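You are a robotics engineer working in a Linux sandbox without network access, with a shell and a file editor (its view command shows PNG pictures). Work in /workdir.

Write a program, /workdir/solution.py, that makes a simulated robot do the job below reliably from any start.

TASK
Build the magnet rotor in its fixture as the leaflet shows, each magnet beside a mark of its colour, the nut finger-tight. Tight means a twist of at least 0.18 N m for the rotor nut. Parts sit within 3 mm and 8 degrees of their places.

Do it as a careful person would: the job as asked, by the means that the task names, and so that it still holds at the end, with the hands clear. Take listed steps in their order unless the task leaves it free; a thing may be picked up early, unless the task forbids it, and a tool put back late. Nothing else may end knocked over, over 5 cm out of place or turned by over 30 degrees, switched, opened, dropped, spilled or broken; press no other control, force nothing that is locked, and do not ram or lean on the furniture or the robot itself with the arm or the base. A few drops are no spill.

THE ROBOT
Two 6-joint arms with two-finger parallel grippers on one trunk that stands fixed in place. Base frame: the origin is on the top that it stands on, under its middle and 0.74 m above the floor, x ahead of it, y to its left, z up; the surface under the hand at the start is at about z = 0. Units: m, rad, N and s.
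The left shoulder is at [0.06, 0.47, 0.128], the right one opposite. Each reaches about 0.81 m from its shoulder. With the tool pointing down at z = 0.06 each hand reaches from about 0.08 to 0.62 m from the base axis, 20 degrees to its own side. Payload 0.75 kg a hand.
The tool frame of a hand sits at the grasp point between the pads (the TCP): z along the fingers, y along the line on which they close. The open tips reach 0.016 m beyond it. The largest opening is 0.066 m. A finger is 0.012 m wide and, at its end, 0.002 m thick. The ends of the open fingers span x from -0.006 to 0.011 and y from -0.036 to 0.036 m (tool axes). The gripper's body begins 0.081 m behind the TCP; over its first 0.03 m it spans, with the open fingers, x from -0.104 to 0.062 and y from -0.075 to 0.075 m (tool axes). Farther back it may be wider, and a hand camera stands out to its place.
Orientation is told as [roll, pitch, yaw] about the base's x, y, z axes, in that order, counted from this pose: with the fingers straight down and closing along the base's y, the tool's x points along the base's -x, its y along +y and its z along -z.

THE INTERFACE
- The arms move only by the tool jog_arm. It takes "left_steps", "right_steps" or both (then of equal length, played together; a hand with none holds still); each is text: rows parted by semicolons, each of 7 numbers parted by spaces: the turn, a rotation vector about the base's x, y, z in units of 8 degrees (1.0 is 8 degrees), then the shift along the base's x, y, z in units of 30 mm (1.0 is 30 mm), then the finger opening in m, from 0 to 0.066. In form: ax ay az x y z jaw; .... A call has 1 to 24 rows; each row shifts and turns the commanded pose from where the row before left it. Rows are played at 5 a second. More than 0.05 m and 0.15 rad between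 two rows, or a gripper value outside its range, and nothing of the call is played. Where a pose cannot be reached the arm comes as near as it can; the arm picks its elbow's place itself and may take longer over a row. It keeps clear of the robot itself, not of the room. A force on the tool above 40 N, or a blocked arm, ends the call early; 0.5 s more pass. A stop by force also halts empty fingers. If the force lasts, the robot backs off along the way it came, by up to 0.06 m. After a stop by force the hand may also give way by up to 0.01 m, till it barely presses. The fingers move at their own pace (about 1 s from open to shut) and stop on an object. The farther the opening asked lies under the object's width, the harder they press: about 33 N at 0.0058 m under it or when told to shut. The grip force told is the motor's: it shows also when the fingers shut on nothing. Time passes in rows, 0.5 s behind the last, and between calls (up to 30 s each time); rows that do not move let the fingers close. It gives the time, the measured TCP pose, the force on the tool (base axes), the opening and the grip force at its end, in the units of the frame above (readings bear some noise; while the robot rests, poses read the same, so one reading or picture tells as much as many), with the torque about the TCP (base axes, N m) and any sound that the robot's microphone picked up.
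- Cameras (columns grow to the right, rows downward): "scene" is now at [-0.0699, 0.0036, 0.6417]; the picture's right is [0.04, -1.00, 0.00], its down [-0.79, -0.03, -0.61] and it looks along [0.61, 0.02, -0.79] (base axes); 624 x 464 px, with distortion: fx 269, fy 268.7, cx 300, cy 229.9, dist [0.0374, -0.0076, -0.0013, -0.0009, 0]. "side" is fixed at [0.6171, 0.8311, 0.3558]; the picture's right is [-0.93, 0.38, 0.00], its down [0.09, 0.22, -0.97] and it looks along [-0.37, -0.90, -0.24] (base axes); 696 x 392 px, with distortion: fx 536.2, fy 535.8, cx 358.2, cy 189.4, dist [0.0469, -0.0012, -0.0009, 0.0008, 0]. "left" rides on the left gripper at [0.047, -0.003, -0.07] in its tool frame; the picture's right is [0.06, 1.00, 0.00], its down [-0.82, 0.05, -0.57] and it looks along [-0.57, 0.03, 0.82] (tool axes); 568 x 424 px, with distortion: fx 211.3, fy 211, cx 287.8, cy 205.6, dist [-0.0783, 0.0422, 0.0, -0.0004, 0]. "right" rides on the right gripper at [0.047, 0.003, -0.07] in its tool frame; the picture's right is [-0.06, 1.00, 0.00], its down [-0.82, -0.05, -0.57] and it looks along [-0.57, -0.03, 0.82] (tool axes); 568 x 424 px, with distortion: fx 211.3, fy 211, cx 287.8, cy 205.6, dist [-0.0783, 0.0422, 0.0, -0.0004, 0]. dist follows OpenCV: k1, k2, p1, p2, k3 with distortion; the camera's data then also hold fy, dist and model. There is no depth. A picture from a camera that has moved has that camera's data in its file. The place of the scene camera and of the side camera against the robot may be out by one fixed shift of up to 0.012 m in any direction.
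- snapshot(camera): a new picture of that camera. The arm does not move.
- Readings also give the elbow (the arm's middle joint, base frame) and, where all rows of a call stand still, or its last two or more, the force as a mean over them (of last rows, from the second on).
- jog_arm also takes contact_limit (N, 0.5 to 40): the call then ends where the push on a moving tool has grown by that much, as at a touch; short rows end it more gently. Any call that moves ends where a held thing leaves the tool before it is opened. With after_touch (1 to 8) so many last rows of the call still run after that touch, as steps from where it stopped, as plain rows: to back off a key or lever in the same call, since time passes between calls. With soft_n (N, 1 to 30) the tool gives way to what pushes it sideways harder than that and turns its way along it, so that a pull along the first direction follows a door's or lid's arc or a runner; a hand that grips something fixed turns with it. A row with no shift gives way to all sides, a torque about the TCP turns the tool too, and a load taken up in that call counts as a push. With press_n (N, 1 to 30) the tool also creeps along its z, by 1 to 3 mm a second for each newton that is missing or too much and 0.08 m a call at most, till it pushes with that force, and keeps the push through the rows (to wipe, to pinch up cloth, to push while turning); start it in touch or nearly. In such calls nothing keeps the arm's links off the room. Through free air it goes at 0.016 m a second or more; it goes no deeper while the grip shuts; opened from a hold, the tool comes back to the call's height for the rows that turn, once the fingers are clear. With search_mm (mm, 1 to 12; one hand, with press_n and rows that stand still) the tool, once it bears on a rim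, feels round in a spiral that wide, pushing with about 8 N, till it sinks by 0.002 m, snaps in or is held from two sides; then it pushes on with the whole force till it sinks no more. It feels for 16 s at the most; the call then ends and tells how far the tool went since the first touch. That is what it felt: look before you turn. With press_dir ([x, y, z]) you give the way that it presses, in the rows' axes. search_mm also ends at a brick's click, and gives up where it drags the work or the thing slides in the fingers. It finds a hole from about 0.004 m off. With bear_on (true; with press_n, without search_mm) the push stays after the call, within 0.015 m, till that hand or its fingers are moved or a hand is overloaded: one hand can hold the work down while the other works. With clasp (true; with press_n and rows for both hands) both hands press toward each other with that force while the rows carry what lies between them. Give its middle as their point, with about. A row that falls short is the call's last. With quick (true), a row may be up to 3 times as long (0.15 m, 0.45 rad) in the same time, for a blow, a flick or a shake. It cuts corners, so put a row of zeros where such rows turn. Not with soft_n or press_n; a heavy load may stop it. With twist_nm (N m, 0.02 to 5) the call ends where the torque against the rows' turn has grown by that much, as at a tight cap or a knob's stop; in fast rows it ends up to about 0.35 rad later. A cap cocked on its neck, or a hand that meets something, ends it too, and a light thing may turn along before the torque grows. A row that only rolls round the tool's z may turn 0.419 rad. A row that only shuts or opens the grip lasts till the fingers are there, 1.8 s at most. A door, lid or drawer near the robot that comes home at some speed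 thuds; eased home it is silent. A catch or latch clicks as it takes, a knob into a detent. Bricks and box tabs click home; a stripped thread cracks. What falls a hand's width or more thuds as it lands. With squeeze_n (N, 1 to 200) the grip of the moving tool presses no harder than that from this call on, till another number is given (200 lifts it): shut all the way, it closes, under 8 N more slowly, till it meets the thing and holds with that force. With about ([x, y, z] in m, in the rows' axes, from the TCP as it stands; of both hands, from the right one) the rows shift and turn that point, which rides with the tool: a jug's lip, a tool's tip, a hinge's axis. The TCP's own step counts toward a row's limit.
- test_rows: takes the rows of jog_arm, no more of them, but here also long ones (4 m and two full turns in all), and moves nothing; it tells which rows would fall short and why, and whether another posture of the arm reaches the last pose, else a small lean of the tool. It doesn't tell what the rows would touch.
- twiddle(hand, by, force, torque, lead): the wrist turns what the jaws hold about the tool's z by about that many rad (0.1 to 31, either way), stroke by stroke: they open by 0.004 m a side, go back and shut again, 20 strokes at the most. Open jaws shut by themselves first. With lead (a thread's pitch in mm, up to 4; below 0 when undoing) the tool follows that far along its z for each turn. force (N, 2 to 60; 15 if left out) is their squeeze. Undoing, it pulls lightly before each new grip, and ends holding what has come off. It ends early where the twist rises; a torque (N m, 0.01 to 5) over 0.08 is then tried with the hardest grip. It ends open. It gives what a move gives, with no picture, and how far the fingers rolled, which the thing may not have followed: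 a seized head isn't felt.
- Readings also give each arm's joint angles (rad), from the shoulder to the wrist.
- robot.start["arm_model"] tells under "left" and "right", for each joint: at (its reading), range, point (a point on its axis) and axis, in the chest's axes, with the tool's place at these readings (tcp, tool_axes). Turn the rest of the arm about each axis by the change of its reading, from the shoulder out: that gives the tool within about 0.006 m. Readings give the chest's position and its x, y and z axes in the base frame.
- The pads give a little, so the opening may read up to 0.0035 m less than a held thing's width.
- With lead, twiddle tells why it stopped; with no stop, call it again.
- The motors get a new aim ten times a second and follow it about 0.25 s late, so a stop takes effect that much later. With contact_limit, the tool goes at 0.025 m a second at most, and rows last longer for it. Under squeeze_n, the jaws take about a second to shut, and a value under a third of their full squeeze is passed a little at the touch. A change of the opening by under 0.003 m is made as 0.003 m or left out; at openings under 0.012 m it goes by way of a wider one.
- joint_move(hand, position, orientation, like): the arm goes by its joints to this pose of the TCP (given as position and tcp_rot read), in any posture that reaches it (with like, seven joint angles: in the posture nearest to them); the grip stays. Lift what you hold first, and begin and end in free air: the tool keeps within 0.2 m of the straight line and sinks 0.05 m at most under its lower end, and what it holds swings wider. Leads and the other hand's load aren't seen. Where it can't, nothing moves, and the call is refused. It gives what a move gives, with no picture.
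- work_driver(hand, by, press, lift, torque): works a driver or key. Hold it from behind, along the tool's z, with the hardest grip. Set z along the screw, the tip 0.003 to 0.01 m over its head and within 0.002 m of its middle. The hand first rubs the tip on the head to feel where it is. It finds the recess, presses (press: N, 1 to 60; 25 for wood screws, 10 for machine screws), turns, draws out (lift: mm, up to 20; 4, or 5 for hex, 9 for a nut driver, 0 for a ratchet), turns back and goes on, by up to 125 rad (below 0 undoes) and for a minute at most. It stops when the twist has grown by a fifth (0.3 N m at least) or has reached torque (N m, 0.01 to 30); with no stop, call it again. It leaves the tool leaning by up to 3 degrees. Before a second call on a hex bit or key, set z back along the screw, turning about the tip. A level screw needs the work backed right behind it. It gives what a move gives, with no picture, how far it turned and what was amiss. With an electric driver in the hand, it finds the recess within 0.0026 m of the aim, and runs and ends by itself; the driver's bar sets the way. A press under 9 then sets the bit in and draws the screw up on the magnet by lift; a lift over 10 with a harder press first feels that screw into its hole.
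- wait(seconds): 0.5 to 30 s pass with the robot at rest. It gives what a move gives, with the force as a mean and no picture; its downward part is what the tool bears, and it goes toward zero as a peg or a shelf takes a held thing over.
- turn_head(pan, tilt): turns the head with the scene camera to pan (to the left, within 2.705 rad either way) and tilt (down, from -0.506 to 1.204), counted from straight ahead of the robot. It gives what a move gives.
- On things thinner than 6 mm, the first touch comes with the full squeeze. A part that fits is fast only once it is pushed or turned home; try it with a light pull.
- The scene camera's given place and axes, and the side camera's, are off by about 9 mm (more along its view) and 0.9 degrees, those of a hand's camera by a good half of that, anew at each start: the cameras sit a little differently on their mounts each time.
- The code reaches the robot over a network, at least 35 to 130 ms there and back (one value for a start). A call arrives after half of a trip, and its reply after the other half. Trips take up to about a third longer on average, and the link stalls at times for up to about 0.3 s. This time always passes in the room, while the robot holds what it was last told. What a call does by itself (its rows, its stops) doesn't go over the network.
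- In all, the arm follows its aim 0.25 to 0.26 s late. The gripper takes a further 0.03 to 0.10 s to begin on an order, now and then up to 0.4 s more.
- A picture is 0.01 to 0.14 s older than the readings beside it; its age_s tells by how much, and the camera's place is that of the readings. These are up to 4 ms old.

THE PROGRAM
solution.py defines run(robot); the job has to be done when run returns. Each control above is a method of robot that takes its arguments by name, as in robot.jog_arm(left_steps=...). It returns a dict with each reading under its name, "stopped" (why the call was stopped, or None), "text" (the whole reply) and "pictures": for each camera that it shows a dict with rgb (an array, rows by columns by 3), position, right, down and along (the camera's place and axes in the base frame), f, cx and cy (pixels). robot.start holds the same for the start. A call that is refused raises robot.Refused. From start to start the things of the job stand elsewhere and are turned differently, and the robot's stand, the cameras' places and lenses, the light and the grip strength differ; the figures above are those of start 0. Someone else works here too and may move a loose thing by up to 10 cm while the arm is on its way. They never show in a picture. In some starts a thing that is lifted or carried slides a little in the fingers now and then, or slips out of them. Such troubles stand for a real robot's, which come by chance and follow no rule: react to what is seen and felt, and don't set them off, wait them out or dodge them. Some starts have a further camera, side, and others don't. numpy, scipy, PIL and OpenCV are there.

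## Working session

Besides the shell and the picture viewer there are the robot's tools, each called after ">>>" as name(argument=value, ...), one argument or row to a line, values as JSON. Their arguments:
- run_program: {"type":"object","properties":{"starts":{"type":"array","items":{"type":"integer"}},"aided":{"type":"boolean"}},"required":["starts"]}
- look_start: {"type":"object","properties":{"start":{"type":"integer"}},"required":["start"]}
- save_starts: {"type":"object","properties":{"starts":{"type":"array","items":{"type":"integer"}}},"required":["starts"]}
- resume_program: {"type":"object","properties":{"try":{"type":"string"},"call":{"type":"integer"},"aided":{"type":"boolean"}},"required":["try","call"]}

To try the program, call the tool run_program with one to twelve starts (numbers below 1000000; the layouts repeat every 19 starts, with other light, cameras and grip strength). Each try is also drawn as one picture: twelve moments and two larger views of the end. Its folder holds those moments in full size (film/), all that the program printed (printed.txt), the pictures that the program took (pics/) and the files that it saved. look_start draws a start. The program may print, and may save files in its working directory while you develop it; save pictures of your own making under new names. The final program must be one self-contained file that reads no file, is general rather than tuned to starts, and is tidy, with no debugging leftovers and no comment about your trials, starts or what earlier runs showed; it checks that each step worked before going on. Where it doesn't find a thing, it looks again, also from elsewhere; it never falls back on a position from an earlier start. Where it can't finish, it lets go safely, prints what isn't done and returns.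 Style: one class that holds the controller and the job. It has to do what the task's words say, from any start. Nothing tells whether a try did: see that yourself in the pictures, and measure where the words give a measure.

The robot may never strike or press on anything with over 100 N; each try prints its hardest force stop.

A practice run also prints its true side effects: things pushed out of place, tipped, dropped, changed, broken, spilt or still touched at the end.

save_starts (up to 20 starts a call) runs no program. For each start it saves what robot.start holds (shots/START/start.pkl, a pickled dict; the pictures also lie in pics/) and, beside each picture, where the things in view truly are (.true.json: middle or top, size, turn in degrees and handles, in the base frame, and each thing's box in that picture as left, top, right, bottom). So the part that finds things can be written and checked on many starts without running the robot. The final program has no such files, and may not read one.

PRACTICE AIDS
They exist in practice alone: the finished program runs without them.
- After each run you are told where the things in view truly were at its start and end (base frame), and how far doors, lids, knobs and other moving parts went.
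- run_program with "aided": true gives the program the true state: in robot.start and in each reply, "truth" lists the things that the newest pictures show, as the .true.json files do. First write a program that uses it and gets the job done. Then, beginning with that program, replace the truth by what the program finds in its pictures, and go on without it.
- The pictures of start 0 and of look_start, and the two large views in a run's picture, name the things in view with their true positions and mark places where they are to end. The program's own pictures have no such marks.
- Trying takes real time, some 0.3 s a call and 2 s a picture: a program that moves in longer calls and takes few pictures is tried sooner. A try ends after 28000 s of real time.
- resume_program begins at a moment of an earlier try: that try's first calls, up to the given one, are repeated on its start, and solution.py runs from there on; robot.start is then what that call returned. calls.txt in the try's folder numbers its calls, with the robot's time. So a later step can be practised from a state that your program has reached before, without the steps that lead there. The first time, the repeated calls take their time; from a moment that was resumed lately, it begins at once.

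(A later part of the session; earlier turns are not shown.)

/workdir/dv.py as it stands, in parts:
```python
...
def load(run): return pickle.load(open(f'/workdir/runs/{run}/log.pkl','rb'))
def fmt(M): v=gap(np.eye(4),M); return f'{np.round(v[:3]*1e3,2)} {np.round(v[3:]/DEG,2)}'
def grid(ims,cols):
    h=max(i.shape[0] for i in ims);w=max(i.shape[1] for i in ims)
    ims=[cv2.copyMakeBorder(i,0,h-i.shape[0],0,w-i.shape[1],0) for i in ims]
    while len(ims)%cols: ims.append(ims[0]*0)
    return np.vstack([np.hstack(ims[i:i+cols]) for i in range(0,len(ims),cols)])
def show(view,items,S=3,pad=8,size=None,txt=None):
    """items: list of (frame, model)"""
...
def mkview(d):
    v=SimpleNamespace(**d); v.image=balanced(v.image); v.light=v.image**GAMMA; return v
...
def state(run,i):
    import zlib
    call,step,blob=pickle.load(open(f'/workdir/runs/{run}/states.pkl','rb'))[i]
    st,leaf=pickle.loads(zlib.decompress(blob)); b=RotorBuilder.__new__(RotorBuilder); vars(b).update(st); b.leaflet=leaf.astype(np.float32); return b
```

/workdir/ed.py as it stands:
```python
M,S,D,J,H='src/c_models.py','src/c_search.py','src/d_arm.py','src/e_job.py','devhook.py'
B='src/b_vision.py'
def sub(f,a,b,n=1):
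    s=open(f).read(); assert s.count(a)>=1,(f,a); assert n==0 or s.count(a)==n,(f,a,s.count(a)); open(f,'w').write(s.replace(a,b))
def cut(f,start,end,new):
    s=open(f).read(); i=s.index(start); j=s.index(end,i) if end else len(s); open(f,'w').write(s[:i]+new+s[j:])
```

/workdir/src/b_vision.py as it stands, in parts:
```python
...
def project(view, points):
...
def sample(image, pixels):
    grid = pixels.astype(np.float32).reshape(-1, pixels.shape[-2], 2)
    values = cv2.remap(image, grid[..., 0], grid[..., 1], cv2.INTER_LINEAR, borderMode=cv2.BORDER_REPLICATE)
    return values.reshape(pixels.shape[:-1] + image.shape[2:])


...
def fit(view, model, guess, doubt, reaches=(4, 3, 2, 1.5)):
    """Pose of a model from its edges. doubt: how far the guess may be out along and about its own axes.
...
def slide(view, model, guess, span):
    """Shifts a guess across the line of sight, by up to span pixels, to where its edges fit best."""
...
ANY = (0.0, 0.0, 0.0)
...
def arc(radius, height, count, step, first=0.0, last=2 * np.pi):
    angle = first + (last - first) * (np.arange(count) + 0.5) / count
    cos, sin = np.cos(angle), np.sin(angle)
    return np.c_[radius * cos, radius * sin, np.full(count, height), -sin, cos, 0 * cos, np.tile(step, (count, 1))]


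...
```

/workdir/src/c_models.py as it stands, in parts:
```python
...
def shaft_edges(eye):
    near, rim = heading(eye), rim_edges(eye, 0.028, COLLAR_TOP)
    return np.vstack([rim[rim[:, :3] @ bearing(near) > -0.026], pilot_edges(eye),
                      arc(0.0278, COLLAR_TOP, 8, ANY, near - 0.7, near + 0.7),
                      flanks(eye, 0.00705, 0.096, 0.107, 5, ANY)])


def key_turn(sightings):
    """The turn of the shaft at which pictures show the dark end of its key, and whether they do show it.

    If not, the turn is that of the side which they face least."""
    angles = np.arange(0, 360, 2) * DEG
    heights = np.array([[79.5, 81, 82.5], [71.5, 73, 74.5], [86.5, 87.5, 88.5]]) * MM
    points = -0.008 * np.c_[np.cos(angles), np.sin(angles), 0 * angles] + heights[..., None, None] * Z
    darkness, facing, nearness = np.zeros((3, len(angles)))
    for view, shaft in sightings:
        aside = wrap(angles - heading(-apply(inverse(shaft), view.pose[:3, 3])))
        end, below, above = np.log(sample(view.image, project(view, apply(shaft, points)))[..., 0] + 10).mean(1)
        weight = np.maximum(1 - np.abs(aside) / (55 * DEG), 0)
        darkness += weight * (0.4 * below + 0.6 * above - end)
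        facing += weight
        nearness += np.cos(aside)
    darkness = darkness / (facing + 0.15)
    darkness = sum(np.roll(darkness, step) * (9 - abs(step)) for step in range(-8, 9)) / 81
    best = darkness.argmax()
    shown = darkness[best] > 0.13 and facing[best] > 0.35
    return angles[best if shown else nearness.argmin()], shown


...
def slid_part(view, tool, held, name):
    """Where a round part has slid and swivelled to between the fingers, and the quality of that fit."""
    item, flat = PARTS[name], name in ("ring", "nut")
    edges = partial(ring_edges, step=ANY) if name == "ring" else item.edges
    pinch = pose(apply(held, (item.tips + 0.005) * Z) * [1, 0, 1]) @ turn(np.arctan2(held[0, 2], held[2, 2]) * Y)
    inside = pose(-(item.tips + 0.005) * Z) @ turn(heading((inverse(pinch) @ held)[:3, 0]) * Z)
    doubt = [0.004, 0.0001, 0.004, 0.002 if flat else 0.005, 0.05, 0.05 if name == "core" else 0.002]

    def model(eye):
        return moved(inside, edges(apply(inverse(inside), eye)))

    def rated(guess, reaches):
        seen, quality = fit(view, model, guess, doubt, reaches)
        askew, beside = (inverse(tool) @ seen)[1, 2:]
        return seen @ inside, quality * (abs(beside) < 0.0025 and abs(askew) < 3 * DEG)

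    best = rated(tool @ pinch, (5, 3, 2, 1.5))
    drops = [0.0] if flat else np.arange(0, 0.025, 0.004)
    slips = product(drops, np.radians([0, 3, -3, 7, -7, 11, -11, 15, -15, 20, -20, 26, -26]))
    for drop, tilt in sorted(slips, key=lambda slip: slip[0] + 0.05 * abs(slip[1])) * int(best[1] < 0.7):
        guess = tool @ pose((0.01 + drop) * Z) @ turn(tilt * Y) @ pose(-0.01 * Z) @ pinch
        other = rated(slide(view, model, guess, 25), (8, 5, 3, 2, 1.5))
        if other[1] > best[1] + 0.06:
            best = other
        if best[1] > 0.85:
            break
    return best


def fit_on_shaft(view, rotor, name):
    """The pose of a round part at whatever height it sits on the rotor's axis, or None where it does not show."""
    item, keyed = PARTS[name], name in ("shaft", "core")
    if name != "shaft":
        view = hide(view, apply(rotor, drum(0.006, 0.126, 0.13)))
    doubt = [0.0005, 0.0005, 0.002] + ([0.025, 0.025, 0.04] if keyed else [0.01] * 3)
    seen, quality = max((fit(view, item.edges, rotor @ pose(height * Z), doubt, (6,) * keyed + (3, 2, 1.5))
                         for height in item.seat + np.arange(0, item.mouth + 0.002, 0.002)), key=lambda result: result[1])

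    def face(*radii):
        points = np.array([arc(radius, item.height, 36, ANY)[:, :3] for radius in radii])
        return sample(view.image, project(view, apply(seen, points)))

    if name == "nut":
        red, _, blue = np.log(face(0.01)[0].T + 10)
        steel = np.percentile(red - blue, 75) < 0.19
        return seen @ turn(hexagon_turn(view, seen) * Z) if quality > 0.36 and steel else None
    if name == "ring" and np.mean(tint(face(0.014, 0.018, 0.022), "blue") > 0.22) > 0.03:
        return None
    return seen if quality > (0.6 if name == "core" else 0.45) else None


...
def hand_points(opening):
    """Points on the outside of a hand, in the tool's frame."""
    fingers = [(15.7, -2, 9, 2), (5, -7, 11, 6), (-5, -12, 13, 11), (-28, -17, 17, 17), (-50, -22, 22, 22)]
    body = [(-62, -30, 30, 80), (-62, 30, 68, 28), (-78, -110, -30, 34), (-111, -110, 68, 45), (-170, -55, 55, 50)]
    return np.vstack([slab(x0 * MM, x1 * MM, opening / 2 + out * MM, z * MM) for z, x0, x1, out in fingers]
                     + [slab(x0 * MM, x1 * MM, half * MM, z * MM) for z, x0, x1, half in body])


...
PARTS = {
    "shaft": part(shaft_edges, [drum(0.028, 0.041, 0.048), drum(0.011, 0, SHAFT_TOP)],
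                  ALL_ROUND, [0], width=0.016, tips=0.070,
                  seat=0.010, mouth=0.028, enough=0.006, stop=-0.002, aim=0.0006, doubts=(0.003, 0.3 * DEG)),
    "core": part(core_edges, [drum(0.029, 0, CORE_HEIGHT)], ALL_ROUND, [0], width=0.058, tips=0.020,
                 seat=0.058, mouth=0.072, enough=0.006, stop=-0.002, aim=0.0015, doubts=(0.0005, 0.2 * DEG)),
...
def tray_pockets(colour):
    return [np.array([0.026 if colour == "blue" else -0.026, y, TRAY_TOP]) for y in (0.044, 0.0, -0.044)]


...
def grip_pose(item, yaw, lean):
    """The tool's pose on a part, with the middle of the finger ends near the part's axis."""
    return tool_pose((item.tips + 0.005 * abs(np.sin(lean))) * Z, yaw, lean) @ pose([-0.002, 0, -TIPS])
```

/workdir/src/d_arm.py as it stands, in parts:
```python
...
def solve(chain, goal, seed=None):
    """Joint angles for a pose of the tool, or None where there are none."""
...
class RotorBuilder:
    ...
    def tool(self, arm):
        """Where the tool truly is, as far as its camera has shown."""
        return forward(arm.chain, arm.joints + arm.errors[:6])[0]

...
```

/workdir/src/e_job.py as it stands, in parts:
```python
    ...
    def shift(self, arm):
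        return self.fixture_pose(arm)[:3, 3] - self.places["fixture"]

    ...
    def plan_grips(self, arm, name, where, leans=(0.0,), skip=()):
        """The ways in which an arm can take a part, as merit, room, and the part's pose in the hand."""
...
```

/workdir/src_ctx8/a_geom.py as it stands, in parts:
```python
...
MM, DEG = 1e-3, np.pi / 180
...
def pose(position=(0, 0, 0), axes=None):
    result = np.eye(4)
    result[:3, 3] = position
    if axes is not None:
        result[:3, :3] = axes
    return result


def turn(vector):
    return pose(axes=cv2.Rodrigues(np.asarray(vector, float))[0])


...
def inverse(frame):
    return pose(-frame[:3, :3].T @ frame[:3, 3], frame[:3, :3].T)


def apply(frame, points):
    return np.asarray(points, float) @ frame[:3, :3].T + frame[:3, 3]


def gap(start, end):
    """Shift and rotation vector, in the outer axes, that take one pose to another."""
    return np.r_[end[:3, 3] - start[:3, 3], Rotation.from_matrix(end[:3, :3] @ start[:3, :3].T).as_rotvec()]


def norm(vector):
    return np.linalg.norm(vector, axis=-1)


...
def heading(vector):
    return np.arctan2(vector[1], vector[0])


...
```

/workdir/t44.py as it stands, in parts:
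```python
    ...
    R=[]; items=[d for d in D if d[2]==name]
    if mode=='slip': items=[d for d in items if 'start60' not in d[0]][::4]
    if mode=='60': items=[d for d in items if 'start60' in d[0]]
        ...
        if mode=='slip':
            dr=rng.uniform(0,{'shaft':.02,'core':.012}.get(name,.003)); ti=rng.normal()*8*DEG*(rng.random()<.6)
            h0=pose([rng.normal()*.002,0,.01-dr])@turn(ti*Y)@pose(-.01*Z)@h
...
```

View /workdir/v/a.png

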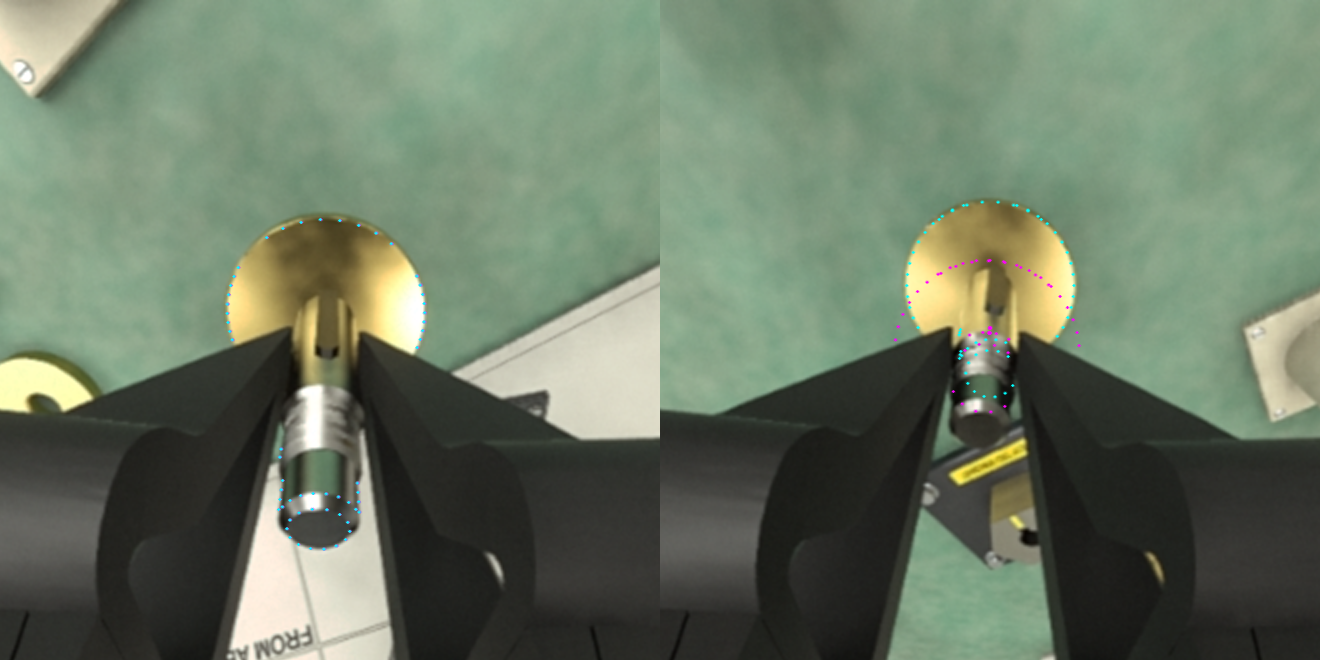

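```bash
cd /workdir && cat > t45.py <<'E'
from dv import *
import sys,time,dv
D=pickle.load(open('held.pkl','rb'))
items=[d for d in D if d[2]=='shaft']
sel=[d for d in items if (d[0],d[1]) in [('039_start42',18),('035_start35',18),('037_start38',24),('043_start60',16),('043_start60',17)]]+items[3::14]
ims=[]
for n,i,t,v,fr in sel:
    v=mkview(v); tool=fr[1]; held=inverse(grip_pose(PARTS['shaft'],0,0))
    if (n,i) not in [('039_start42',18),('043_start60',16),('043_start60',17)]: held=pose(-.01*Z)@held
    C=[]; f0=dv.fit
    def f1(view,model,guess,doubt,reaches):
        r=f0(view,model,guess,doubt,reaches); C.append((r[1],inverse(tool)@r[0]@pose(-.075*Z))); return r[0],min(r[1],.6)
    dv.fit=f1; dv.slid_part(v,tool,held,'shaft'); dv.fit=f0
    C.sort(key=lambda c:-c[0]); U=[]
    for q,h in C:
        if all(norm(gap(h,u[1])[:3])>.002 for u in U): U.append((q,h))
    print(n,i,' | '.join(f'{q:.2f} x{h[0,3]*1e3:.1f} y{h[1,3]*1e3:.1f} z{h[2,3]*1e3:.1f} t{h[0,2]/DEG:.1f} n{sum(norm(gap(h,c[1])[:3])<.002 for c in C)}' for q,h in U[:3]))
    ims.append(show(v,[(tool@U[0][1],shaft_edges)],S=3,pad=None)[260:900,660:1060])
cv2.imwrite('v/a.png',cv2.resize(grid(ims[:10],5),None,fx=.8,fy=.8,interpolation=cv2.INTER_AREA))
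E
python t45.py
```

```text
035_start35 18 0.76 x3.8 y0.3 z83.9 t-0.3 n4 | 0.64 x-4.6 y-0.3 z80.5 t9.3 n1 | 0.64 x-8.9 y-0.3 z82.3 t14.7 n2
037_start38 24 0.75 x0.5 y0.3 z83.8 t0.4 n4 | 0.65 x-12.7 y0.3 z80.9 t17.5 n2 | 0.65 x-10.7 y-0.0 z84.1 t14.6 n1
039_start42 18 0.81 x1.8 y1.3 z109.9 t-1.3 n4 | 0.79 x-3.8 y1.0 z110.4 t5.3 n3 | 0.66 x-6.7 y1.0 z110.1 t9.0 n3
043_start60 16 0.75 x2.5 y-1.1 z101.9 t0.8 n10 | 0.75 x-2.9 y-0.9 z103.4 t7.0 n2 | 0.73 x-0.5 y-0.9 z103.1 t4.3 n3
043_start60 17 0.93 x3.2 y0.2 z102.9 t0.2 n13 | 0.77 x-2.4 y0.2 z103.8 t6.5 n6 | 0.69 x-4.7 y0.1 z103.3 t9.4 n1
035_start32 16 0.93 x2.3 y0.2 z85.9 t-0.3 n4 | 0.65 x4.2 y-0.0 z85.4 t-2.5 n5 | 0.64 x0.0 y0.1 z86.4 t2.8 n2
035_start36 21 0.86 x2.9 y0.1 z83.8 t-0.3 n6 | 0.72 x-2.6 y-0.1 z84.1 t6.1 n2 | 0.65 x-7.3 y0.1 z83.9 t12.1 n3
037_start37 20 0.74 x0.8 y-0.5 z85.8 t0.5 n1 | 0.68 x3.0 y-0.2 z85.5 t-0.4 n4 | 0.67 x-6.0 y-0.3 z84.7 t10.3 n4
037_start46 16 0.86 x2.1 y0.5 z82.5 t0.1 n6 | 0.78 x-6.5 y0.4 z81.4 t10.2 n3 | 0.72 x-4.5 y0.4 z82.6 t7.8 n3
039_start42 52 0.88 x2.6 y0.1 z81.6 t-0.1 n7 | 0.80 x-9.8 y0.2 z81.1 t15.0 n5 | 0.72 x-7.7 y0.2 z81.0 t12.3 n5
039_start52 23 0.79 x3.4 y0.4 z84.9 t-0.5 n5 | 0.77 x-5.6 y0.3 z84.5 t10.8 n2 | 0.75 x-1.4 y0.2 z84.3 t5.4 n2
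043_start54 26 0.88 x1.2 y-0.3 z85.4 t0.5 n4 | 0.68 x-4.5 y-0.5 z82.8 t8.3 n2 | 0.67 x-3.4 y-0.1 z85.1 t6.8 n2
043_start60 19 0.89 x3.1 y0.7 z103.7 t-0.2 n6 | 0.74 x-1.2 y0.4 z103.9 t5.8 n3 | 0.65 x5.8 y0.4 z102.4 t-2.3 n3
043_start60 47 0.97 x8.5 y-0.1 z103.1 t-3.6 n5 | 0.76 x5.4 y0.0 z103.5 t1.1 n4 | 0.74 x2.2 y0.1 z103.9 t4.8 n4
043_start65 17 0.88 x1.6 y0.9 z83.4 t0.1 n3 | 0.73 x-9.5 y0.5 z80.9 t14.9 n5 | 0.68 x-0.6 y0.6 z83.3 t2.7 n1
```

View /workdir/v/a.png

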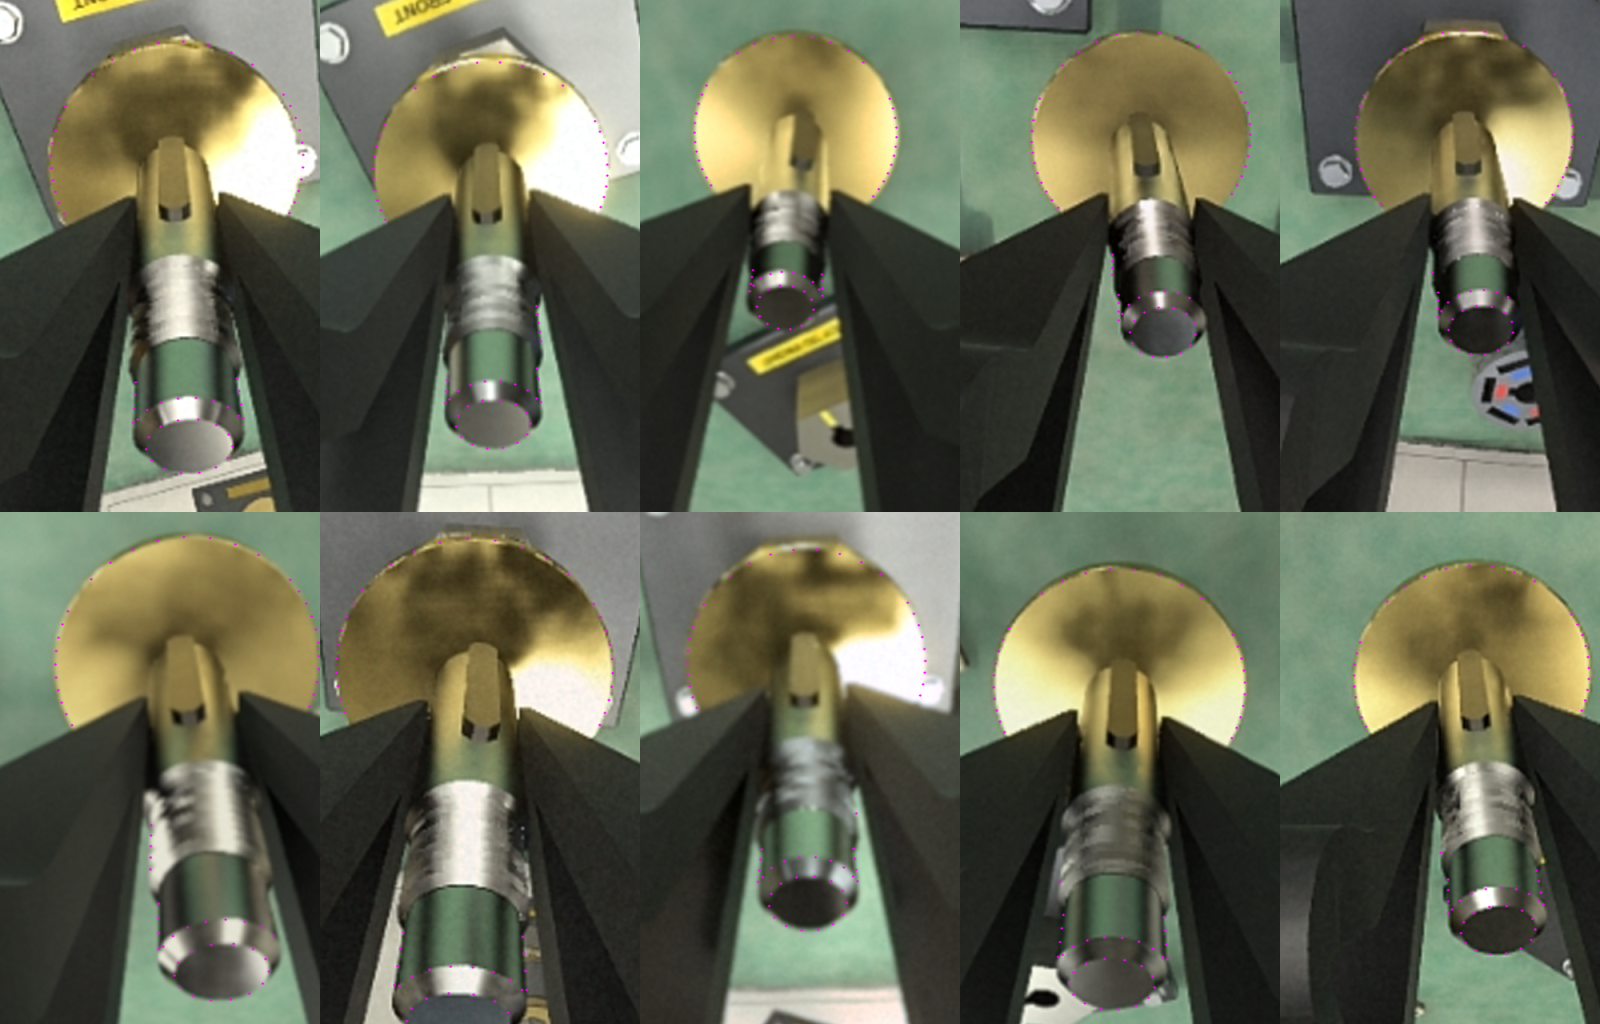

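```bash
cd /workdir && cat > t46.py <<'E'
from dv import *
D=pickle.load(open('held.pkl','rb'))
items=[d for d in D if d[2]=='shaft' and 'start60' not in d[0] and (d[0],d[1])!=('039_start42',18)][::2]
Zs=np.arange(84,121,.5)
A=[]
for n,i,t,v,fr in items:
    v=mkview(v); s,q=fit(v,shaft_edges,fr[0],[.004]*3+[.05]*3)
    if q<.8: continue
    eye=apply(inverse(s),v.pose[:3,3]); near=heading(eye)
    P=np.array([arc(.007,z*MM,7,ANY,near-.45,near+.45)[:,:3] for z in Zs])
    A.append(sample(v.image,project(v,apply(s,P))).mean(1))
A=np.array(A); d=A[:,2:]-A[:,:-2]
for z,m,g in zip(Zs[1:-1],np.median(A,0)[1:-1],np.moveaxis(d,1,0)):
    print(z,m.round(),'r-g',np.percentile(g[:,0]-g[:,1],[10,50,90]).round(),'blue',np.percentile(g[:,2],[10,50,90]).round())
E
python t46.py
```

```text
84.5 [134. 135.  91.] r-g [-2. -1.  0.] blue [-0.  1.  2.]
85.0 [135. 136.  91.] r-g [-1. -0.  0.] blue [0. 1. 2.]
85.5 [136. 137.  92.] r-g [-1. -0.  0.] blue [1. 2. 3.]
86.0 [138. 138.  92.] r-g [-1. -0.  0.] blue [0. 2. 3.]
86.5 [139. 139.  93.] r-g [-1. -0. -0.] blue [0. 1. 3.]
87.0 [139. 140.  94.] r-g [-1. -1. -0.] blue [0. 2. 2.]
87.5 [140. 140.  95.] r-g [-1. -1. -0.] blue [-0.  1.  2.]
88.0 [141. 141.  96.] r-g [-2. -1. -0.] blue [-1.  0.  2.]
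88.5 [140. 141.  96.] r-g [-1. -1.  0.] blue [-1.  0.  1.]
89.0 [138. 140.  96.] r-g [-2. -1. -0.] blue [-1.  1.  2.]
89.5 [137. 139.  97.] r-g [-2. -1. -0.] blue [-0.  1.  2.]
90.0 [136. 138.  97.] r-g [-1. -0.  0.] blue [1. 2. 6.]
90.5 [136. 138. 100.] r-g [-1.  0.  1.] blue [ 1.  8. 19.]
91.0 [138. 139. 105.] r-g [-2.  1.  3.] blue [ 5. 22. 56.]
91.5 [147. 151. 122.] r-g [-2.  2.  6.] blue [ 9. 44. 86.]
92.0 [167. 169. 144.] r-g [-1.  2.  8.] blue [ 9. 42. 74.]
92.5 [180. 181. 165.] r-g [-1.  2.  7.] blue [ 8. 20. 40.]
93.0 [186. 185. 174.] r-g [-1.  1.  4.] blue [ 2.  7. 12.]
93.5 [188. 186. 176.] r-g [-0.  0.  1.] blue [-3.  2. 10.]
94.0 [188. 185. 176.] r-g [-1.  0.  1.] blue [-5. -0. 14.]
94.5 [194. 188. 176.] r-g [-1. -0.  1.] blue [-9.  1. 13.]
95.0 [193. 192. 183.] r-g [-0.  0.  1.] blue [-10.  -1.   7.]
95.5 [200. 197. 184.] r-g [-0.  0.  1.] blue [-9. -2.  3.]
96.0 [198. 195. 183.] r-g [-0.  0.  1.] blue [-11.  -3.   2.]
96.5 [190. 192. 179.] r-g [-1. -0.  0.] blue [-10.  -2.   2.]
97.0 [189. 189. 177.] r-g [-1. -0.  1.] blue [-4. -1.  2.]
97.5 [189. 189. 177.] r-g [-0. -0.  1.] blue [-5.  1.  5.]
98.0 [192. 192. 181.] r-g [-1.  0.  1.] blue [-10.  -0.   8.]
98.5 [194. 193. 182.] r-g [-1. -0.  1.] blue [-6.  0.  4.]
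99.0 [194. 193. 182.] r-g [-1.  0.  1.] blue [-5. -1.  3.]
99.5 [194. 191. 180.] r-g [-1.  0.  1.] blue [-10.  -2.   9.]
100.0 [189. 185. 176.] r-g [-1. -0.  1.] blue [-9. -1.  8.]
100.5 [187. 183. 173.] r-g [-1.  0.  1.] blue [-3. -1.  3.]
101.0 [186. 182. 173.] r-g [-1. -0.  1.] blue [-7.  0. 10.]
101.5 [186. 185. 173.] r-g [-1.  0.  1.] blue [-7.  1. 10.]
102.0 [187. 186. 175.] r-g [-0. -0.  0.] blue [-4. -0.  2.]
102.5 [187. 186. 175.] r-g [-1.  0.  0.] blue [-8. -1.  4.]
103.0 [186. 184. 172.] r-g [-1. -0.  1.] blue [-12.  -2.   5.]
103.5 [185. 183. 171.] r-g [-1.  0.  1.] blue [-5. -2.  2.]
104.0 [184. 182. 170.] r-g [-1.  0.  0.] blue [-5. -1.  5.]
104.5 [182. 181. 170.] r-g [-1. -0.  1.] blue [-7. -0.  9.]
105.0 [185. 183. 174.] r-g [-1.  0.  1.] blue [-4. -0.  4.]
105.5 [184. 183. 173.] r-g [-1. -0.  1.] blue [-4. -1.  3.]
106.0 [185. 183. 173.] r-g [-1. -0.  0.] blue [-9.  1.  9.]
106.5 [186. 183. 173.] r-g [-1. -0.  0.] blue [-7.  2.  6.]
107.0 [188. 186. 173.] r-g [-1.  0.  1.] blue [-3. -1.  2.]
107.5 [184. 184. 171.] r-g [-0. -0.  0.] blue [-7. -0.  5.]
108.0 [184. 181. 168.] r-g [-1. -0.  0.] blue [-6.  0.  6.]
108.5 [180. 179. 169.] r-g [-1. -0.  1.] blue [-5. -2.  1.]
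109.0 [178. 178. 168.] r-g [-3. -1. -0.] blue [-7. -3.  0.]
109.5 [178. 178. 168.] r-g [-10.  -6.  -2.] blue [-54. -30. -10.]
110.0 [142. 146. 133.] r-g [-19. -14.  -7.] blue [-109.  -78.  -25.]
110.5 [104. 112.  96.] r-g [-20. -15. -10.] blue [-104.  -48.    4.]
111.0 [ 90. 109.  86.] r-g [-14.  -9.  -5.] blue [-29.   0.  12.]
111.5 [ 88. 110.  86.] r-g [-7. -3. -0.] blue [-3. -1.  1.]
112.0 [ 87. 110.  86.] r-g [-2. -0.  1.] blue [-2. -1.  0.]
112.5 [ 86. 109.  85.] r-g [-0.  0.  1.] blue [-2. -1.  0.]
113.0 [ 86. 109.  85.] r-g [-0.  0.  1.] blue [-1. -1.  0.]
113.5 [ 86. 109.  85.] r-g [-0.  0.  1.] blue [-1. -1.  1.]
114.0 [ 86. 108.  85.] r-g [-0.  0.  1.] blue [-1. -0.  0.]
114.5 [ 87. 108.  85.] r-g [-1.  0.  1.] blue [-1. -0.  1.]
115.0 [ 86. 107.  84.] r-g [-0.  0.  1.] blue [-1. -0.  1.]
115.5 [ 86. 107.  84.] r-g [-0.  0.  1.] blue [-1. -1.  0.]
116.0 [ 85. 107.  83.] r-g [-0.  0.  1.] blue [-2. -1.  0.]
116.5 [ 86. 107.  83.] r-g [-0.  0.  1.] blue [-1. -0.  1.]
117.0 [ 86. 107.  83.] r-g [-0.  0.  1.] blue [-1. -0.  1.]
117.5 [ 86. 107.  84.] r-g [-0.  0.  1.] blue [-1.  0.  1.]
118.0 [ 86. 106.  83.] r-g [1. 1. 2.] blue [-1. -0.  1.]
118.5 [ 87. 106.  84.] r-g [4. 5. 7.] blue [-1.  5. 12.]
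119.0 [ 95. 108.  89.] r-g [ 9. 14. 19.] blue [ 9. 49. 78.]
119.5 [136. 142. 129.] r-g [10. 15. 21.] blue [ 9. 56. 89.]
120.0 [156. 154. 144.] r-g [ 4.  7. 11.] blue [-3.  7. 36.]
```

```bash
cd /workdir && cat > e3.py <<'E'
from ed import *
sub(M,'''def key_turn(''','''def held_shaft_edges(eye):
    """From close by the ends of the thread show as well, between a body and a pilot that mirror what is near."""
    near = heading(eye)
    return np.vstack([shaft_edges(eye), arc(0.007, 0.1102, 10, (1.0, -0.9, 0.0), near - 0.5, near + 0.5),
                      arc(0.007, 0.0918, 6, (0.3, 0.3, -0.8), near - 0.45, near + 0.45)])


def key_turn(''')
sub(M,'''    edges = partial(ring_edges, step=ANY) if name == "ring" else item.edges
''','''    edges = {"ring": partial(ring_edges, step=ANY), "shaft": held_shaft_edges}.get(name, item.edges)
''')
cut(M,'    best = rated(tool @ pinch','def fit_on_shaft','''    best = rated(tool @ pinch, (5, 3, 2, 1.5))
    lead = best[1] + 0.05
    drops = [0.0] if flat else np.arange(0, 0.033, 0.004)
    slips = product(drops, np.radians([0, 3, -3, 7, -7, 11, -11, 15, -15, 20, -20, 26, -26]))
    for drop, tilt in sorted(slips, key=lambda slip: slip[0] + 0.1 * abs(slip[1])) * int(best[1] < 0.72):
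        guess = tool @ pose((0.01 + drop) * Z) @ turn(tilt * Y) @ pose(-0.01 * Z) @ pinch
        seen, quality = rated(slide(view, model, guess, 25), (8, 5, 3, 2, 1.5))
        merit = quality - 0.2 * norm(seen[:3, 2] - (tool @ held)[:3, 2])
        if merit > lead:
            best, lead = (seen, quality), merit
        if lead > 0.85:
            break
    return best


''')
E
python e3.py; python t45.py; sed -i "s/'shaft':.02,'core':.012/'shaft':.028,'core':.014/; s/items if 'start60' not in d\[0\]\]\[::4\]/items if 'start60' not in d[0] and (d[0],d[1])!=('039_start42',18) and not (name=='ring' and d[0]<'037')][::2]/" t44.py; python t44.py slip shaft ring
```

```text
035_start35 18 0.78 x3.4 y-0.7 z84.3 t-0.3 n8 | 0.69 x4.1 y1.2 z84.3 t-0.6 n5 | 0.55 x-15.7 y-0.3 z79.5 t23.7 n3
037_start38 24 0.81 x1.2 y0.9 z84.0 t-0.0 n12 | 0.69 x2.8 y-0.1 z84.8 t-1.2 n9 | 0.64 x-2.7 y0.2 z84.1 t1.8 n1
039_start42 18 0.81 x1.8 y1.3 z109.9 t-1.4 n8 | 0.67 x-8.4 y1.0 z111.1 t10.9 n5 | 0.64 x1.7 y0.5 z107.7 t-0.6 n5
043_start60 16 0.83 x2.7 y-1.2 z102.8 t0.2 n23 | 0.62 x2.8 y-0.2 z105.4 t-0.7 n5 | 0.61 x1.6 y-0.4 z101.0 t1.4 n7
043_start60 17 0.92 x3.3 y0.0 z103.3 t-0.0 n16 | 0.70 x-4.0 y0.1 z103.1 t8.5 n5 | 0.65 x2.1 y0.8 z104.9 t-0.0 n14
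035_start32 16 0.88 x2.2 y0.2 z85.8 t-0.3 n10 | 0.51 x7.5 y0.1 z92.0 t-5.9 n2 | 0.51 x-4.4 y0.0 z85.8 t8.0 n4
035_start36 21 0.84 x2.3 y-0.5 z83.8 t-0.0 n8 | 0.57 x-2.7 y-0.1 z83.6 t6.4 n2 | 0.55 x0.6 y-0.5 z82.1 t1.7 n1
037_start37 20 0.74 x2.9 y-0.4 z86.2 t-0.8 n9 | 0.68 x1.0 y-0.2 z85.7 t0.5 n2 | 0.62 x-4.2 y-0.1 z84.9 t8.1 n3
037_start46 16 0.88 x2.2 y0.5 z82.8 t-0.1 n7 | 0.69 x-6.2 y0.5 z81.6 t9.9 n4 | 0.60 x-8.9 y0.5 z79.8 t13.5 n2
039_start42 52 0.91 x2.4 y0.2 z81.6 t-0.0 n12 | 0.65 x-7.9 y0.2 z80.8 t12.7 n6 | 0.59 x7.0 y-0.2 z86.1 t-4.3 n1
039_start52 23 0.86 x2.6 y0.6 z85.1 t-0.2 n5 | 0.68 x-4.1 y0.3 z84.0 t8.9 n4 | 0.61 x2.8 y-1.5 z85.1 t-0.3 n4
043_start54 26 0.92 x1.4 y-0.3 z85.5 t0.3 n12 | 0.63 x3.6 y0.3 z87.4 t-1.5 n1 | 0.62 x-0.6 y-0.3 z81.3 t2.8 n2
043_start60 19 0.92 x4.1 y0.5 z103.3 t-0.6 n18 | 0.64 x-3.0 y0.6 z104.1 t7.7 n5 | 0.60 x0.1 y0.4 z103.6 t4.4 n2
043_start60 47 0.97 x8.5 y-0.0 z103.0 t-3.6 n15 | 0.66 x2.3 y0.1 z104.0 t4.7 n8 | 0.61 x5.4 y0.0 z103.5 t1.1 n6
043_start65 17 0.86 x1.4 y0.8 z83.3 t0.2 n5 | 0.61 x-12.2 y0.8 z80.2 t18.6 n3 | 0.57 x-9.0 y0.3 z81.3 t14.2 n3
shaft 035_start37 22 0.7 [2.6 0.3 0.5] 1.6 (11, -3)
shaft 037_start41 16 0.85 [-1.2  0.4 -0.1] 0.7 (12, 0)
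shaft 043_start63 18 0.82 [-1.   0.4  0.3] 0.3 (16, 0)
shaft 58
[[0.7  0.03 0.   0.02 0.01]
 [0.77 0.09 0.03 0.06 0.14]
 [0.86 0.25 0.14 0.19 2.83]
 [0.9  0.85 0.4  0.48 7.69]
 [0.96 2.64 0.8  1.6  7.79]]
ring 037_start31 166 0.76 [-2.7  0.1  0.6] 7.0 (1, 10)
ring 039_start42 144 0.73 [-2.4  0.   1.8] 2.3 (2, 0)
ring 043_start59 111 0.7 [-1.2 -0.  -0.8] 6.3 (2, 10)
ring 38
[[0.7  0.   0.   0.01 0.01]
 [0.74 0.03 0.03 0.04 0.01]
 [0.81 0.15 0.26 0.5  0.01]
 [0.87 0.66 1.   2.24 0.69]
 [0.95 2.7  1.84 6.98 0.7 ]]
```

```bash
cd /workdir && sed -i 's/int(best\[1\] < 0.72)/int(best[1] < 0.78)/' src/c_models.py && python t44.py slip ring nut core; grep -n "robot's body" runs/043_start57/log.txt | cut -c1-420; awk '/too near the robot/{f=NR} {a[NR]=$0} END{for(i=f-22;i<f+50;i++) print a[i]}' runs/043_start57/log.txt | cut -c1-260
```

```text
ring 039_start42 153 0.8 [-1.8  0.   0.8] 3.8 (1, 6)
ring 039_start43 138 0.77 [-1.2  0.   1.8] 3.1 (1, -9)
ring 38
[[0.74 0.   0.01 0.01 0.01]
 [0.77 0.01 0.01 0.02 0.01]
 [0.82 0.15 0.15 0.42 0.01]
 [0.88 0.52 0.6  1.44 0.66]
 [0.91 1.77 1.84 3.82 0.68]]
nut 035_start31 177 0.89 [-1.1 -0.   1. ] 3.0 (1, -9)
nut 037_start41 140 0.72 [-1.3  0.3  1.8] 1.8 (1, 0)
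nut 039_start52 157 0.7 [-1.9 -0.7  3.2] 2.0 (2, -23)
nut 55
[[0.7  0.   0.   0.01 0.01]
 [0.84 0.03 0.02 0.04 0.01]
 [0.93 0.16 0.15 0.34 0.01]
 [0.96 0.48 0.56 1.   0.61]
 [0.99 2.01 3.19 3.03 0.66]]
core 50
[[0.91 0.02 0.   0.01 0.02]
 [0.96 0.03 0.   0.04 0.02]
 [0.99 0.11 0.02 0.14 0.13]
 [1.   0.22 0.07 0.25 0.26]
 [1.   0.71 0.33 0.75 0.57]]
142:   TEXT 461.4 right hand out of reach, approached as far as the arm can: row 5 (row 5: the arm would meet the robot's body; short by 0.018 m and 0.0 rad)
143:!!!!! the right arm was stopped: it came too near the robot's body ['fp2', 'advance', 'fetch', 'pick_magnet', 'close_in', 'settle', 'glide', 'play']
417 held #63 red q1.00 w4.0 [-0.  0. -0.] [-0.  0. -0.]
417 sight #64 r core_edges1 q0.98 [ 0.1 -0.2  0. ] [ 0.3 -0.  -0.7]
420 sink red (-0.9,1.1,48.5|4) (-0.5,2.0,46.7|3) (-0.8,1.0,44.1|3) (-1.3,-0.4,41.1|4) F5 e1.66
422 held #65 red q0.97 w4.0 [-0. -0.  0.] [0. 0. 0.]
422 sight #66 r core_edges1 q0.98 [0.  0.1 0. ] [ 0.   0.  -0.6]
423 held #67 red q0.74 w4.0 [ 0. -0.  0.] [ 0.  0. -0.]
423 sight #68 r core_edges1 q0.99 [-0.1  0.2 -0. ] [ 0.   0.1 -0.6]
429 sink red (0.3,0.2,48.6|3) (0.5,-0.3,47.0|1) (0.8,0.2,45.8|4) (0.5,-0.6,43.4|2) (0.5,0.1,43.2|3) (1.2,0.8,42.6|4) (0.6,0.6,41.3|4) F6 e1.66
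430 held #69 red q0.95 w4.0 [ 0. -0.  0.] [-0. -0. -0.]
430 sight #70 r core_edges1 q0.99 [ 0.1 -0.2 -0.1] [ 0.1 -0.  -0.5]
432 held #71 red q0.89 w4.0 [ 0. -0.  0.] [-0.  0. -0.]
432 sight #72 r core_edges1 q0.99 [0.1 0.1 0.2] [ 0.   0.1 -0.4]
437 sink red (0.1,1.1,49.1|3) (0.3,0.9,47.4|3) (0.1,0.7,45.3|3) (-0.1,-0.2,43.8|4) (0.0,0.1,43.1|3) (0.3,0.3,41.4|4) F4 e1.66
442 sink red (0.3,0.3,41.4|4) (-0.1,-0.3,39.4|4) (0.4,-0.1,38.2|4) (-0.1,-0.6,36.3|3) (0.3,-0.3,34.7|4) (0.3,0.1,33.7|4) F5 e1.68
445 sink red (0.3,0.1,33.7|4) (0.4,0.1,29.0|4) (0.3,-0.2,26.3|5) (0.4,0.0,22.6|4) F4 e1.71
----- red 3 [8]
452 sight #73 r core_edges1 q0.99 [-0.2 -0.1 -0. ] [-0.2 -0.2 -0.6]
452 sight_fitted red h 2.0
===== red 5 [9]
452 plan_pick red right direct=False lean 32
459 sight #74 r tray_edges q0.94 [ 1.7 -4.   0.4] [-0.  -0.  -0.3]
   TEXT 461.4 right hand out of reach, approached as far as the arm can: row 5 (row 5: the arm would meet the robot's body; short by 0.018 m and 0.0 rad)
!!!!! the right arm was stopped: it came too near the robot's body ['fp2', 'advance', 'fetch', 'pick_magnet', 'close_in', 'settle', 'glide', 'play']
===== red 5 [10]
470 survey fixture[216 -90] tray[ 181 -301] stand[198  74] ring[290 220] nut[ 206 -186]
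470 plan_pick red right direct=True lean 0
476 sight #75 r tray_edges q0.86 [ 0.1 -0.6 -0.5] [ 0.1 -0.2 -0.4]
478 travel miss [-0.3 -0.8  6.3]
480 sight #76 r magnet_edgesred0.016 q0.43 NONE [ 140.1 -268.4    3.7] [-1.8 -0.  -0.3]
!!!!! the red is no longer where it was ['fp2', 'advance', 'fetch', 'pick_magnet', 'close_in']
===== red 5 [11]
490 survey fixture[216 -90] tray[ 181 -302] stand[198  74] ring[290 220] nut[ 206 -186]
490 plan_pick red right direct=True lean 0
496 sight #77 r tray_edges q0.96 [-1.8  2.4  0.2] [-0.3 -0.3 -0.6]
499 sight #78 r magnet_edgesred0.016 q0.40 NONE [ 137.9 -311.7    4.9] [-2.5  0.1 -0.6]
!!!!! the red is no longer where it was ['fp2', 'advance', 'fetch', 'pick_magnet', 'close_in']
===== red 5 [12]
!!!!! the red is not in sight ['fp2', 'advance', 'fetch', 'g', 'survey']
===== red 5 [13]
537 survey fixture[216 -90] tray[ 179 -299] stand[198  74] ring[290 220] nut[ 206 -186]
537 plan_pick red right direct=True lean 0
543 sight #79 r tray_edges q0.98 [-2.1  0.1 -0.4] [-0.  -0.3 -0.8]
546 sight #80 r magnet_edgesred0.016 q0.43 NONE [ 141.5 -266.6    0.5] [-2.6 -2.8 -0.9]
!!!!! the red is no longer where it was ['fp2', 'advance', 'fetch', 'pick_magnet', 'close_in']
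===== red 5 [14]
557 survey fixture[216 -90] tray[ 177 -299] stand[198  74] ring[290 220] nut[ 206 -186]
557 plan_pick red right direct=True lean 0
562 sight #81 r tray_edges q0.96 [-0.3  2.8  0.7] [-0.3 -0.1 -0.8]
566 sight #82 r magnet_edgesred0.016 q0.31 NONE [ 136.6 -302.6    4.8] [ 0.6 -0.1 -1.5]
!!!!! the red is no longer where it was ['fp2', 'advance', 'fetch', 'pick_magnet', 'close_in']
===== red 5 [15]
576 survey fixture[216 -90] tray[ 177 -296] stand[198  74] ring[290 220] nut[ 206 -186]
576 plan_pick red right direct=False lean 32
587 sight #83 r tray_edges q0.96 [2.5 0.3 0.2] [-0.   0.1 -0.5]
591 sight #84 r magnet_edgesred0.016 q0.81 [-0.7 -1.6 -2. ] [-0.7  0.   0.2]
592 sight #85 r magnet_edgesred0.016 q0.76 [ 4.4 -1.1  2.4] [-1.1  0.1  2. ]
595 sink None (-1.8,0.1,15.1|4) (-0.7,-0.3,10.6|5) (-0.5,0.1,6.8|2) F4 e2.46
599 sink None (-0.5,0.1,6.8|2) (0.2,-1.0,6.0|5) (1.3,-0.3,4.2|4) (0.5,-0.1,1.9|5) (0.2,-0.1,0.4|4) F5 e2.47
602 held #86 red q0.68 w4.0 [-1.2  0.2 -0.1] [-0.2  3.7  0.1]
613 travel miss [ 0.2 -1.2 -6.1]
614 held #87 red q0.72 w4.0 [ 0.9 -0.4  0.7] [ 0.1  0.1 -0.1]
623 sink red (-1.9,-0.7,8.5|1) (-0.9,-0.7,7.3|4) (-0.0,-0.8,5.3|4) (0.0,-0.2,3.6|5) (0.1,-0.1,2.2|6) (0.2,0.0,0.1|5) (0.4,0.2,-0.2|7) (0.8,1.6,-0.1|10) F10 e2.33
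629 put_down {'ring': array([290., 220.]), 'nut': array([ 206., -186.]), 'red': array([101., -98.])}
629 plan_pick red right direct=True lean 0
631 sight #88 r magnet_edgesred q0.98 [ 0.2 -0.   3.2] [0.3 0.4 1.6]
631 plan_pick red right direct=True lean 0
646 sight #89 r magnet_edgesred0.0 q0.92 [-1.6  1.7  1.2] [-0.4 -0.8  1.4]
647 sight #90 r magnet_edgesred0.0 q0.97 [-0.2  0.   1.7] [-0.5 -1.4  0.1]
649 sink None (-1.2,0.4,14.2|5) (-0.1,-0.2,9.8|4) (-0.2,-0.0,7.8|5) F5 e1.97
654 sink None (-0.2,-0.0,7.8|5) (-0.1,-0.8,5.7|4) (-0.4,-0.1,2.7|4) (-0.2,0.2,2.5|4) (-0.2,0.2,1.4|4) (-0.1,0.4,-0.4|4) F5 e1.98
657 held #91 red q0.95 w4.0 [ 0.2 -0.1  1.5] [-0.1 -1.6  0. ]
670 held #92 red q0.78 w4.0 [-0.  0. -0.] [ 0.  0. -0.]
```

```bash
cd /workdir && cat > t47.py <<'E'
from dv import *
for run,i in (('043_start57',9),('043_start57',15),('039_start38',8)):
    b=state(run,i); arm=b.arms[0]; b.mishaps=0
    where=pose(b.places['tray']+tray_pockets('red')[2]+b.shift(arm))
    print(run,i,fmt(where),[fmt(x) for x in arm.barred])
    for m,room,held in b.plan_grips(arm,'red',where,(0.0, 0.3, -0.3, 0.55, -0.55),('tray',)):
        t=where@inverse(held); P=apply(t,hand_points(.023)); d=norm((P-arm.chain.points[1])[:,:2]); k=d.argmin(); j=solve(arm.chain,t)
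        print(f'{m:.4f} room {room*1e3:.0f} z-axis',t[:3,2].round(2),'x',t[:3,0].round(2),'near',(d[k]*1e3).round(),(P[k]*1e3).round(),j.round(2))
E
python t47.py
```

```text
043_start57 9 [ 144.65 -349.57    6.  ] [0. 0. 0.] []
0.0114 room 24 z-axis [-0.52  0.   -0.85] x [-0.85  0.    0.52] near 109.0 [ 161. -430.  120.] [ 0.54 -0.13  2.48  0.29  1.29  0.39]
-0.0011 room 5 z-axis [-0.3   0.   -0.96] x [-0.96  0.    0.3 ] near 90.0 [ 141. -430.  121.] [ 0.68 -0.33  2.58  0.21  1.14  0.57]
-0.0023 room 9 z-axis [-0.52  0.   -0.85] x [ 0.85 -0.   -0.52] near 94.0 [ 115. -395.  206.] [ 0.55 -0.15  2.49  0.29  1.29 -2.74]
-0.0546 room -7 z-axis [-0.3   0.   -0.96] x [ 0.96 -0.   -0.3 ] near 77.0 [  75. -395.  193.] [ 0.69 -0.35  2.58  0.21  1.15 -2.56]
-0.0802 room -15 z-axis [ 0.  0. -1.] x [-1.  0.  0.] near 70.0 [ 117. -430.  115.] [ 0.95 -0.54  2.69  0.    0.99  0.94]
-0.0943 room -19 z-axis [ 0.  0. -1.] x [ 1. -0.  0.] near 66.0 [ 113. -430.  115.] [ 0.97 -0.55  2.69 -0.    1.   -2.17]
-0.1501 room -31 z-axis [ 0.3   0.   -0.96] x [-0.96  0.   -0.3 ] near 54.0 [  95. -430.  104.] [ 1.38 -0.64  2.77 -0.36  0.98  1.57]
-0.1597 room -34 z-axis [ 0.3  -0.   -0.96] x [ 0.96 -0.    0.3 ] near 51.0 [  91. -430.  103.] [ 1.41 -0.64  2.78 -0.36  0.99 -1.53]
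-0.1875 room -40 z-axis [ 0.52  0.   -0.85] x [-0.85  0.   -0.52] near 45.0 [  80. -430.   91.] [ 1.78 -0.56  2.82 -0.61  1.1   2.12]
-0.1920 room -41 z-axis [ 0.52 -0.   -0.85] x [ 0.85 -0.    0.52] near 44.0 [  77. -430.   89.] [ 1.81 -0.55  2.82 -0.61  1.1  -0.99]
043_start57 15 [ 142.17 -348.89    6.  ] [0. 0. 0.] ['[ 154.95 -353.73   95.37] [  -1.35 -148.13    0.21]']
-0.0032 room 8 z-axis [-0.52  0.   -0.85] x [ 0.85 -0.   -0.52] near 93.0 [ 113. -394.  206.] [ 0.56 -0.15  2.5   0.29  1.29 -2.73]
-0.0087 room 4 z-axis [-0.3   0.   -0.96] x [-0.96  0.    0.3 ] near 89.0 [ 138. -429.  121.] [ 0.69 -0.34  2.58  0.21  1.14  0.58]
-0.0546 room -7 z-axis [-0.3   0.   -0.96] x [ 0.96 -0.   -0.3 ] near 77.0 [  73. -394.  193.] [ 0.7  -0.35  2.59  0.21  1.15 -2.55]
-0.0866 room -17 z-axis [ 0.  0. -1.] x [-1.  0.  0.] near 68.0 [ 114. -429.  115.] [ 0.96 -0.54  2.69  0.    1.    0.96]
-0.0886 room 22 z-axis [-0.52  0.   -0.85] x [-0.85  0.    0.52] near 107.0 [ 159. -429.  120.] [ 0.55 -0.14  2.49  0.29  1.28  0.4 ]
-0.1004 room -20 z-axis [ 0.  0. -1.] x [ 1. -0.  0.] near 65.0 [ 110. -429.  115.] [ 0.99 -0.55  2.7  -0.    1.   -2.16]
-0.1543 room -33 z-axis [ 0.3   0.   -0.96] x [-0.96  0.   -0.3 ] near 52.0 [  92. -429.  104.] [ 1.4  -0.64  2.77 -0.36  0.99  1.59]
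-0.1634 room -35 z-axis [ 0.3  -0.   -0.96] x [ 0.96 -0.    0.3 ] near 50.0 [  89. -429.  103.] [ 1.43 -0.64  2.77 -0.36  0.99 -1.51]
-0.1892 room -40 z-axis [ 0.52  0.   -0.85] x [-0.85  0.   -0.52] near 45.0 [  78. -429.   91.] [ 1.8  -0.56  2.81 -0.6   1.11  2.14]
-0.1930 room -41 z-axis [ 0.52 -0.   -0.85] x [ 0.85 -0.    0.52] near 44.0 [  74. -429.   89.] [ 1.83 -0.54  2.81 -0.6   1.11 -0.97]
039_start38 8 [ 146.41 -351.33    6.  ] [0. 0. 0.] []
0.0114 room 25 z-axis [-0.52  0.   -0.85] x [-0.85  0.    0.52] near 110.0 [ 163. -431.  120.] [ 0.53 -0.13  2.48  0.28  1.29  0.39]
0.0013 room 6 z-axis [-0.3   0.   -0.96] x [-0.96  0.    0.3 ] near 91.0 [ 143. -431.  121.] [ 0.66 -0.33  2.58  0.2   1.14  0.56]
-0.0026 room 8 z-axis [-0.52  0.   -0.85] x [ 0.85 -0.   -0.52] near 93.0 [ 117. -396.  206.] [ 0.54 -0.15  2.49  0.28  1.29 -2.75]
-0.0546 room -7 z-axis [-0.3   0.   -0.96] x [ 0.96 -0.   -0.3 ] near 76.0 [  77. -396.  193.] [ 0.68 -0.35  2.58  0.2   1.15 -2.57]
-0.0782 room -15 z-axis [ 0.  0. -1.] x [-1.  0.  0.] near 70.0 [ 118. -431.  115.] [ 0.93 -0.54  2.69  0.    1.    0.93]
-0.0926 room -18 z-axis [ 0.  0. -1.] x [ 1. -0.  0.] near 67.0 [ 114. -431.  115.] [ 0.95 -0.55  2.69 -0.    1.   -2.19]
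-0.1502 room -32 z-axis [ 0.3   0.   -0.96] x [-0.96  0.   -0.3 ] near 53.0 [  97. -431.  104.] [ 1.36 -0.65  2.77 -0.35  0.98  1.56]
-0.1605 room -34 z-axis [ 0.3  -0.   -0.96] x [ 0.96 -0.    0.3 ] near 51.0 [  93. -431.  103.] [ 1.4  -0.65  2.78 -0.36  0.99 -1.55]
-0.1900 room -40 z-axis [ 0.52  0.   -0.85] x [-0.85  0.   -0.52] near 45.0 [  82. -431.   91.] [ 1.77 -0.57  2.82 -0.61  1.1   2.11]
-0.1952 room -42 z-axis [ 0.52 -0.   -0.85] x [ 0.85 -0.    0.52] near 43.0 [  79. -431.   89.] [ 1.8  -0.56  2.82 -0.61  1.1  -1.  ]
```

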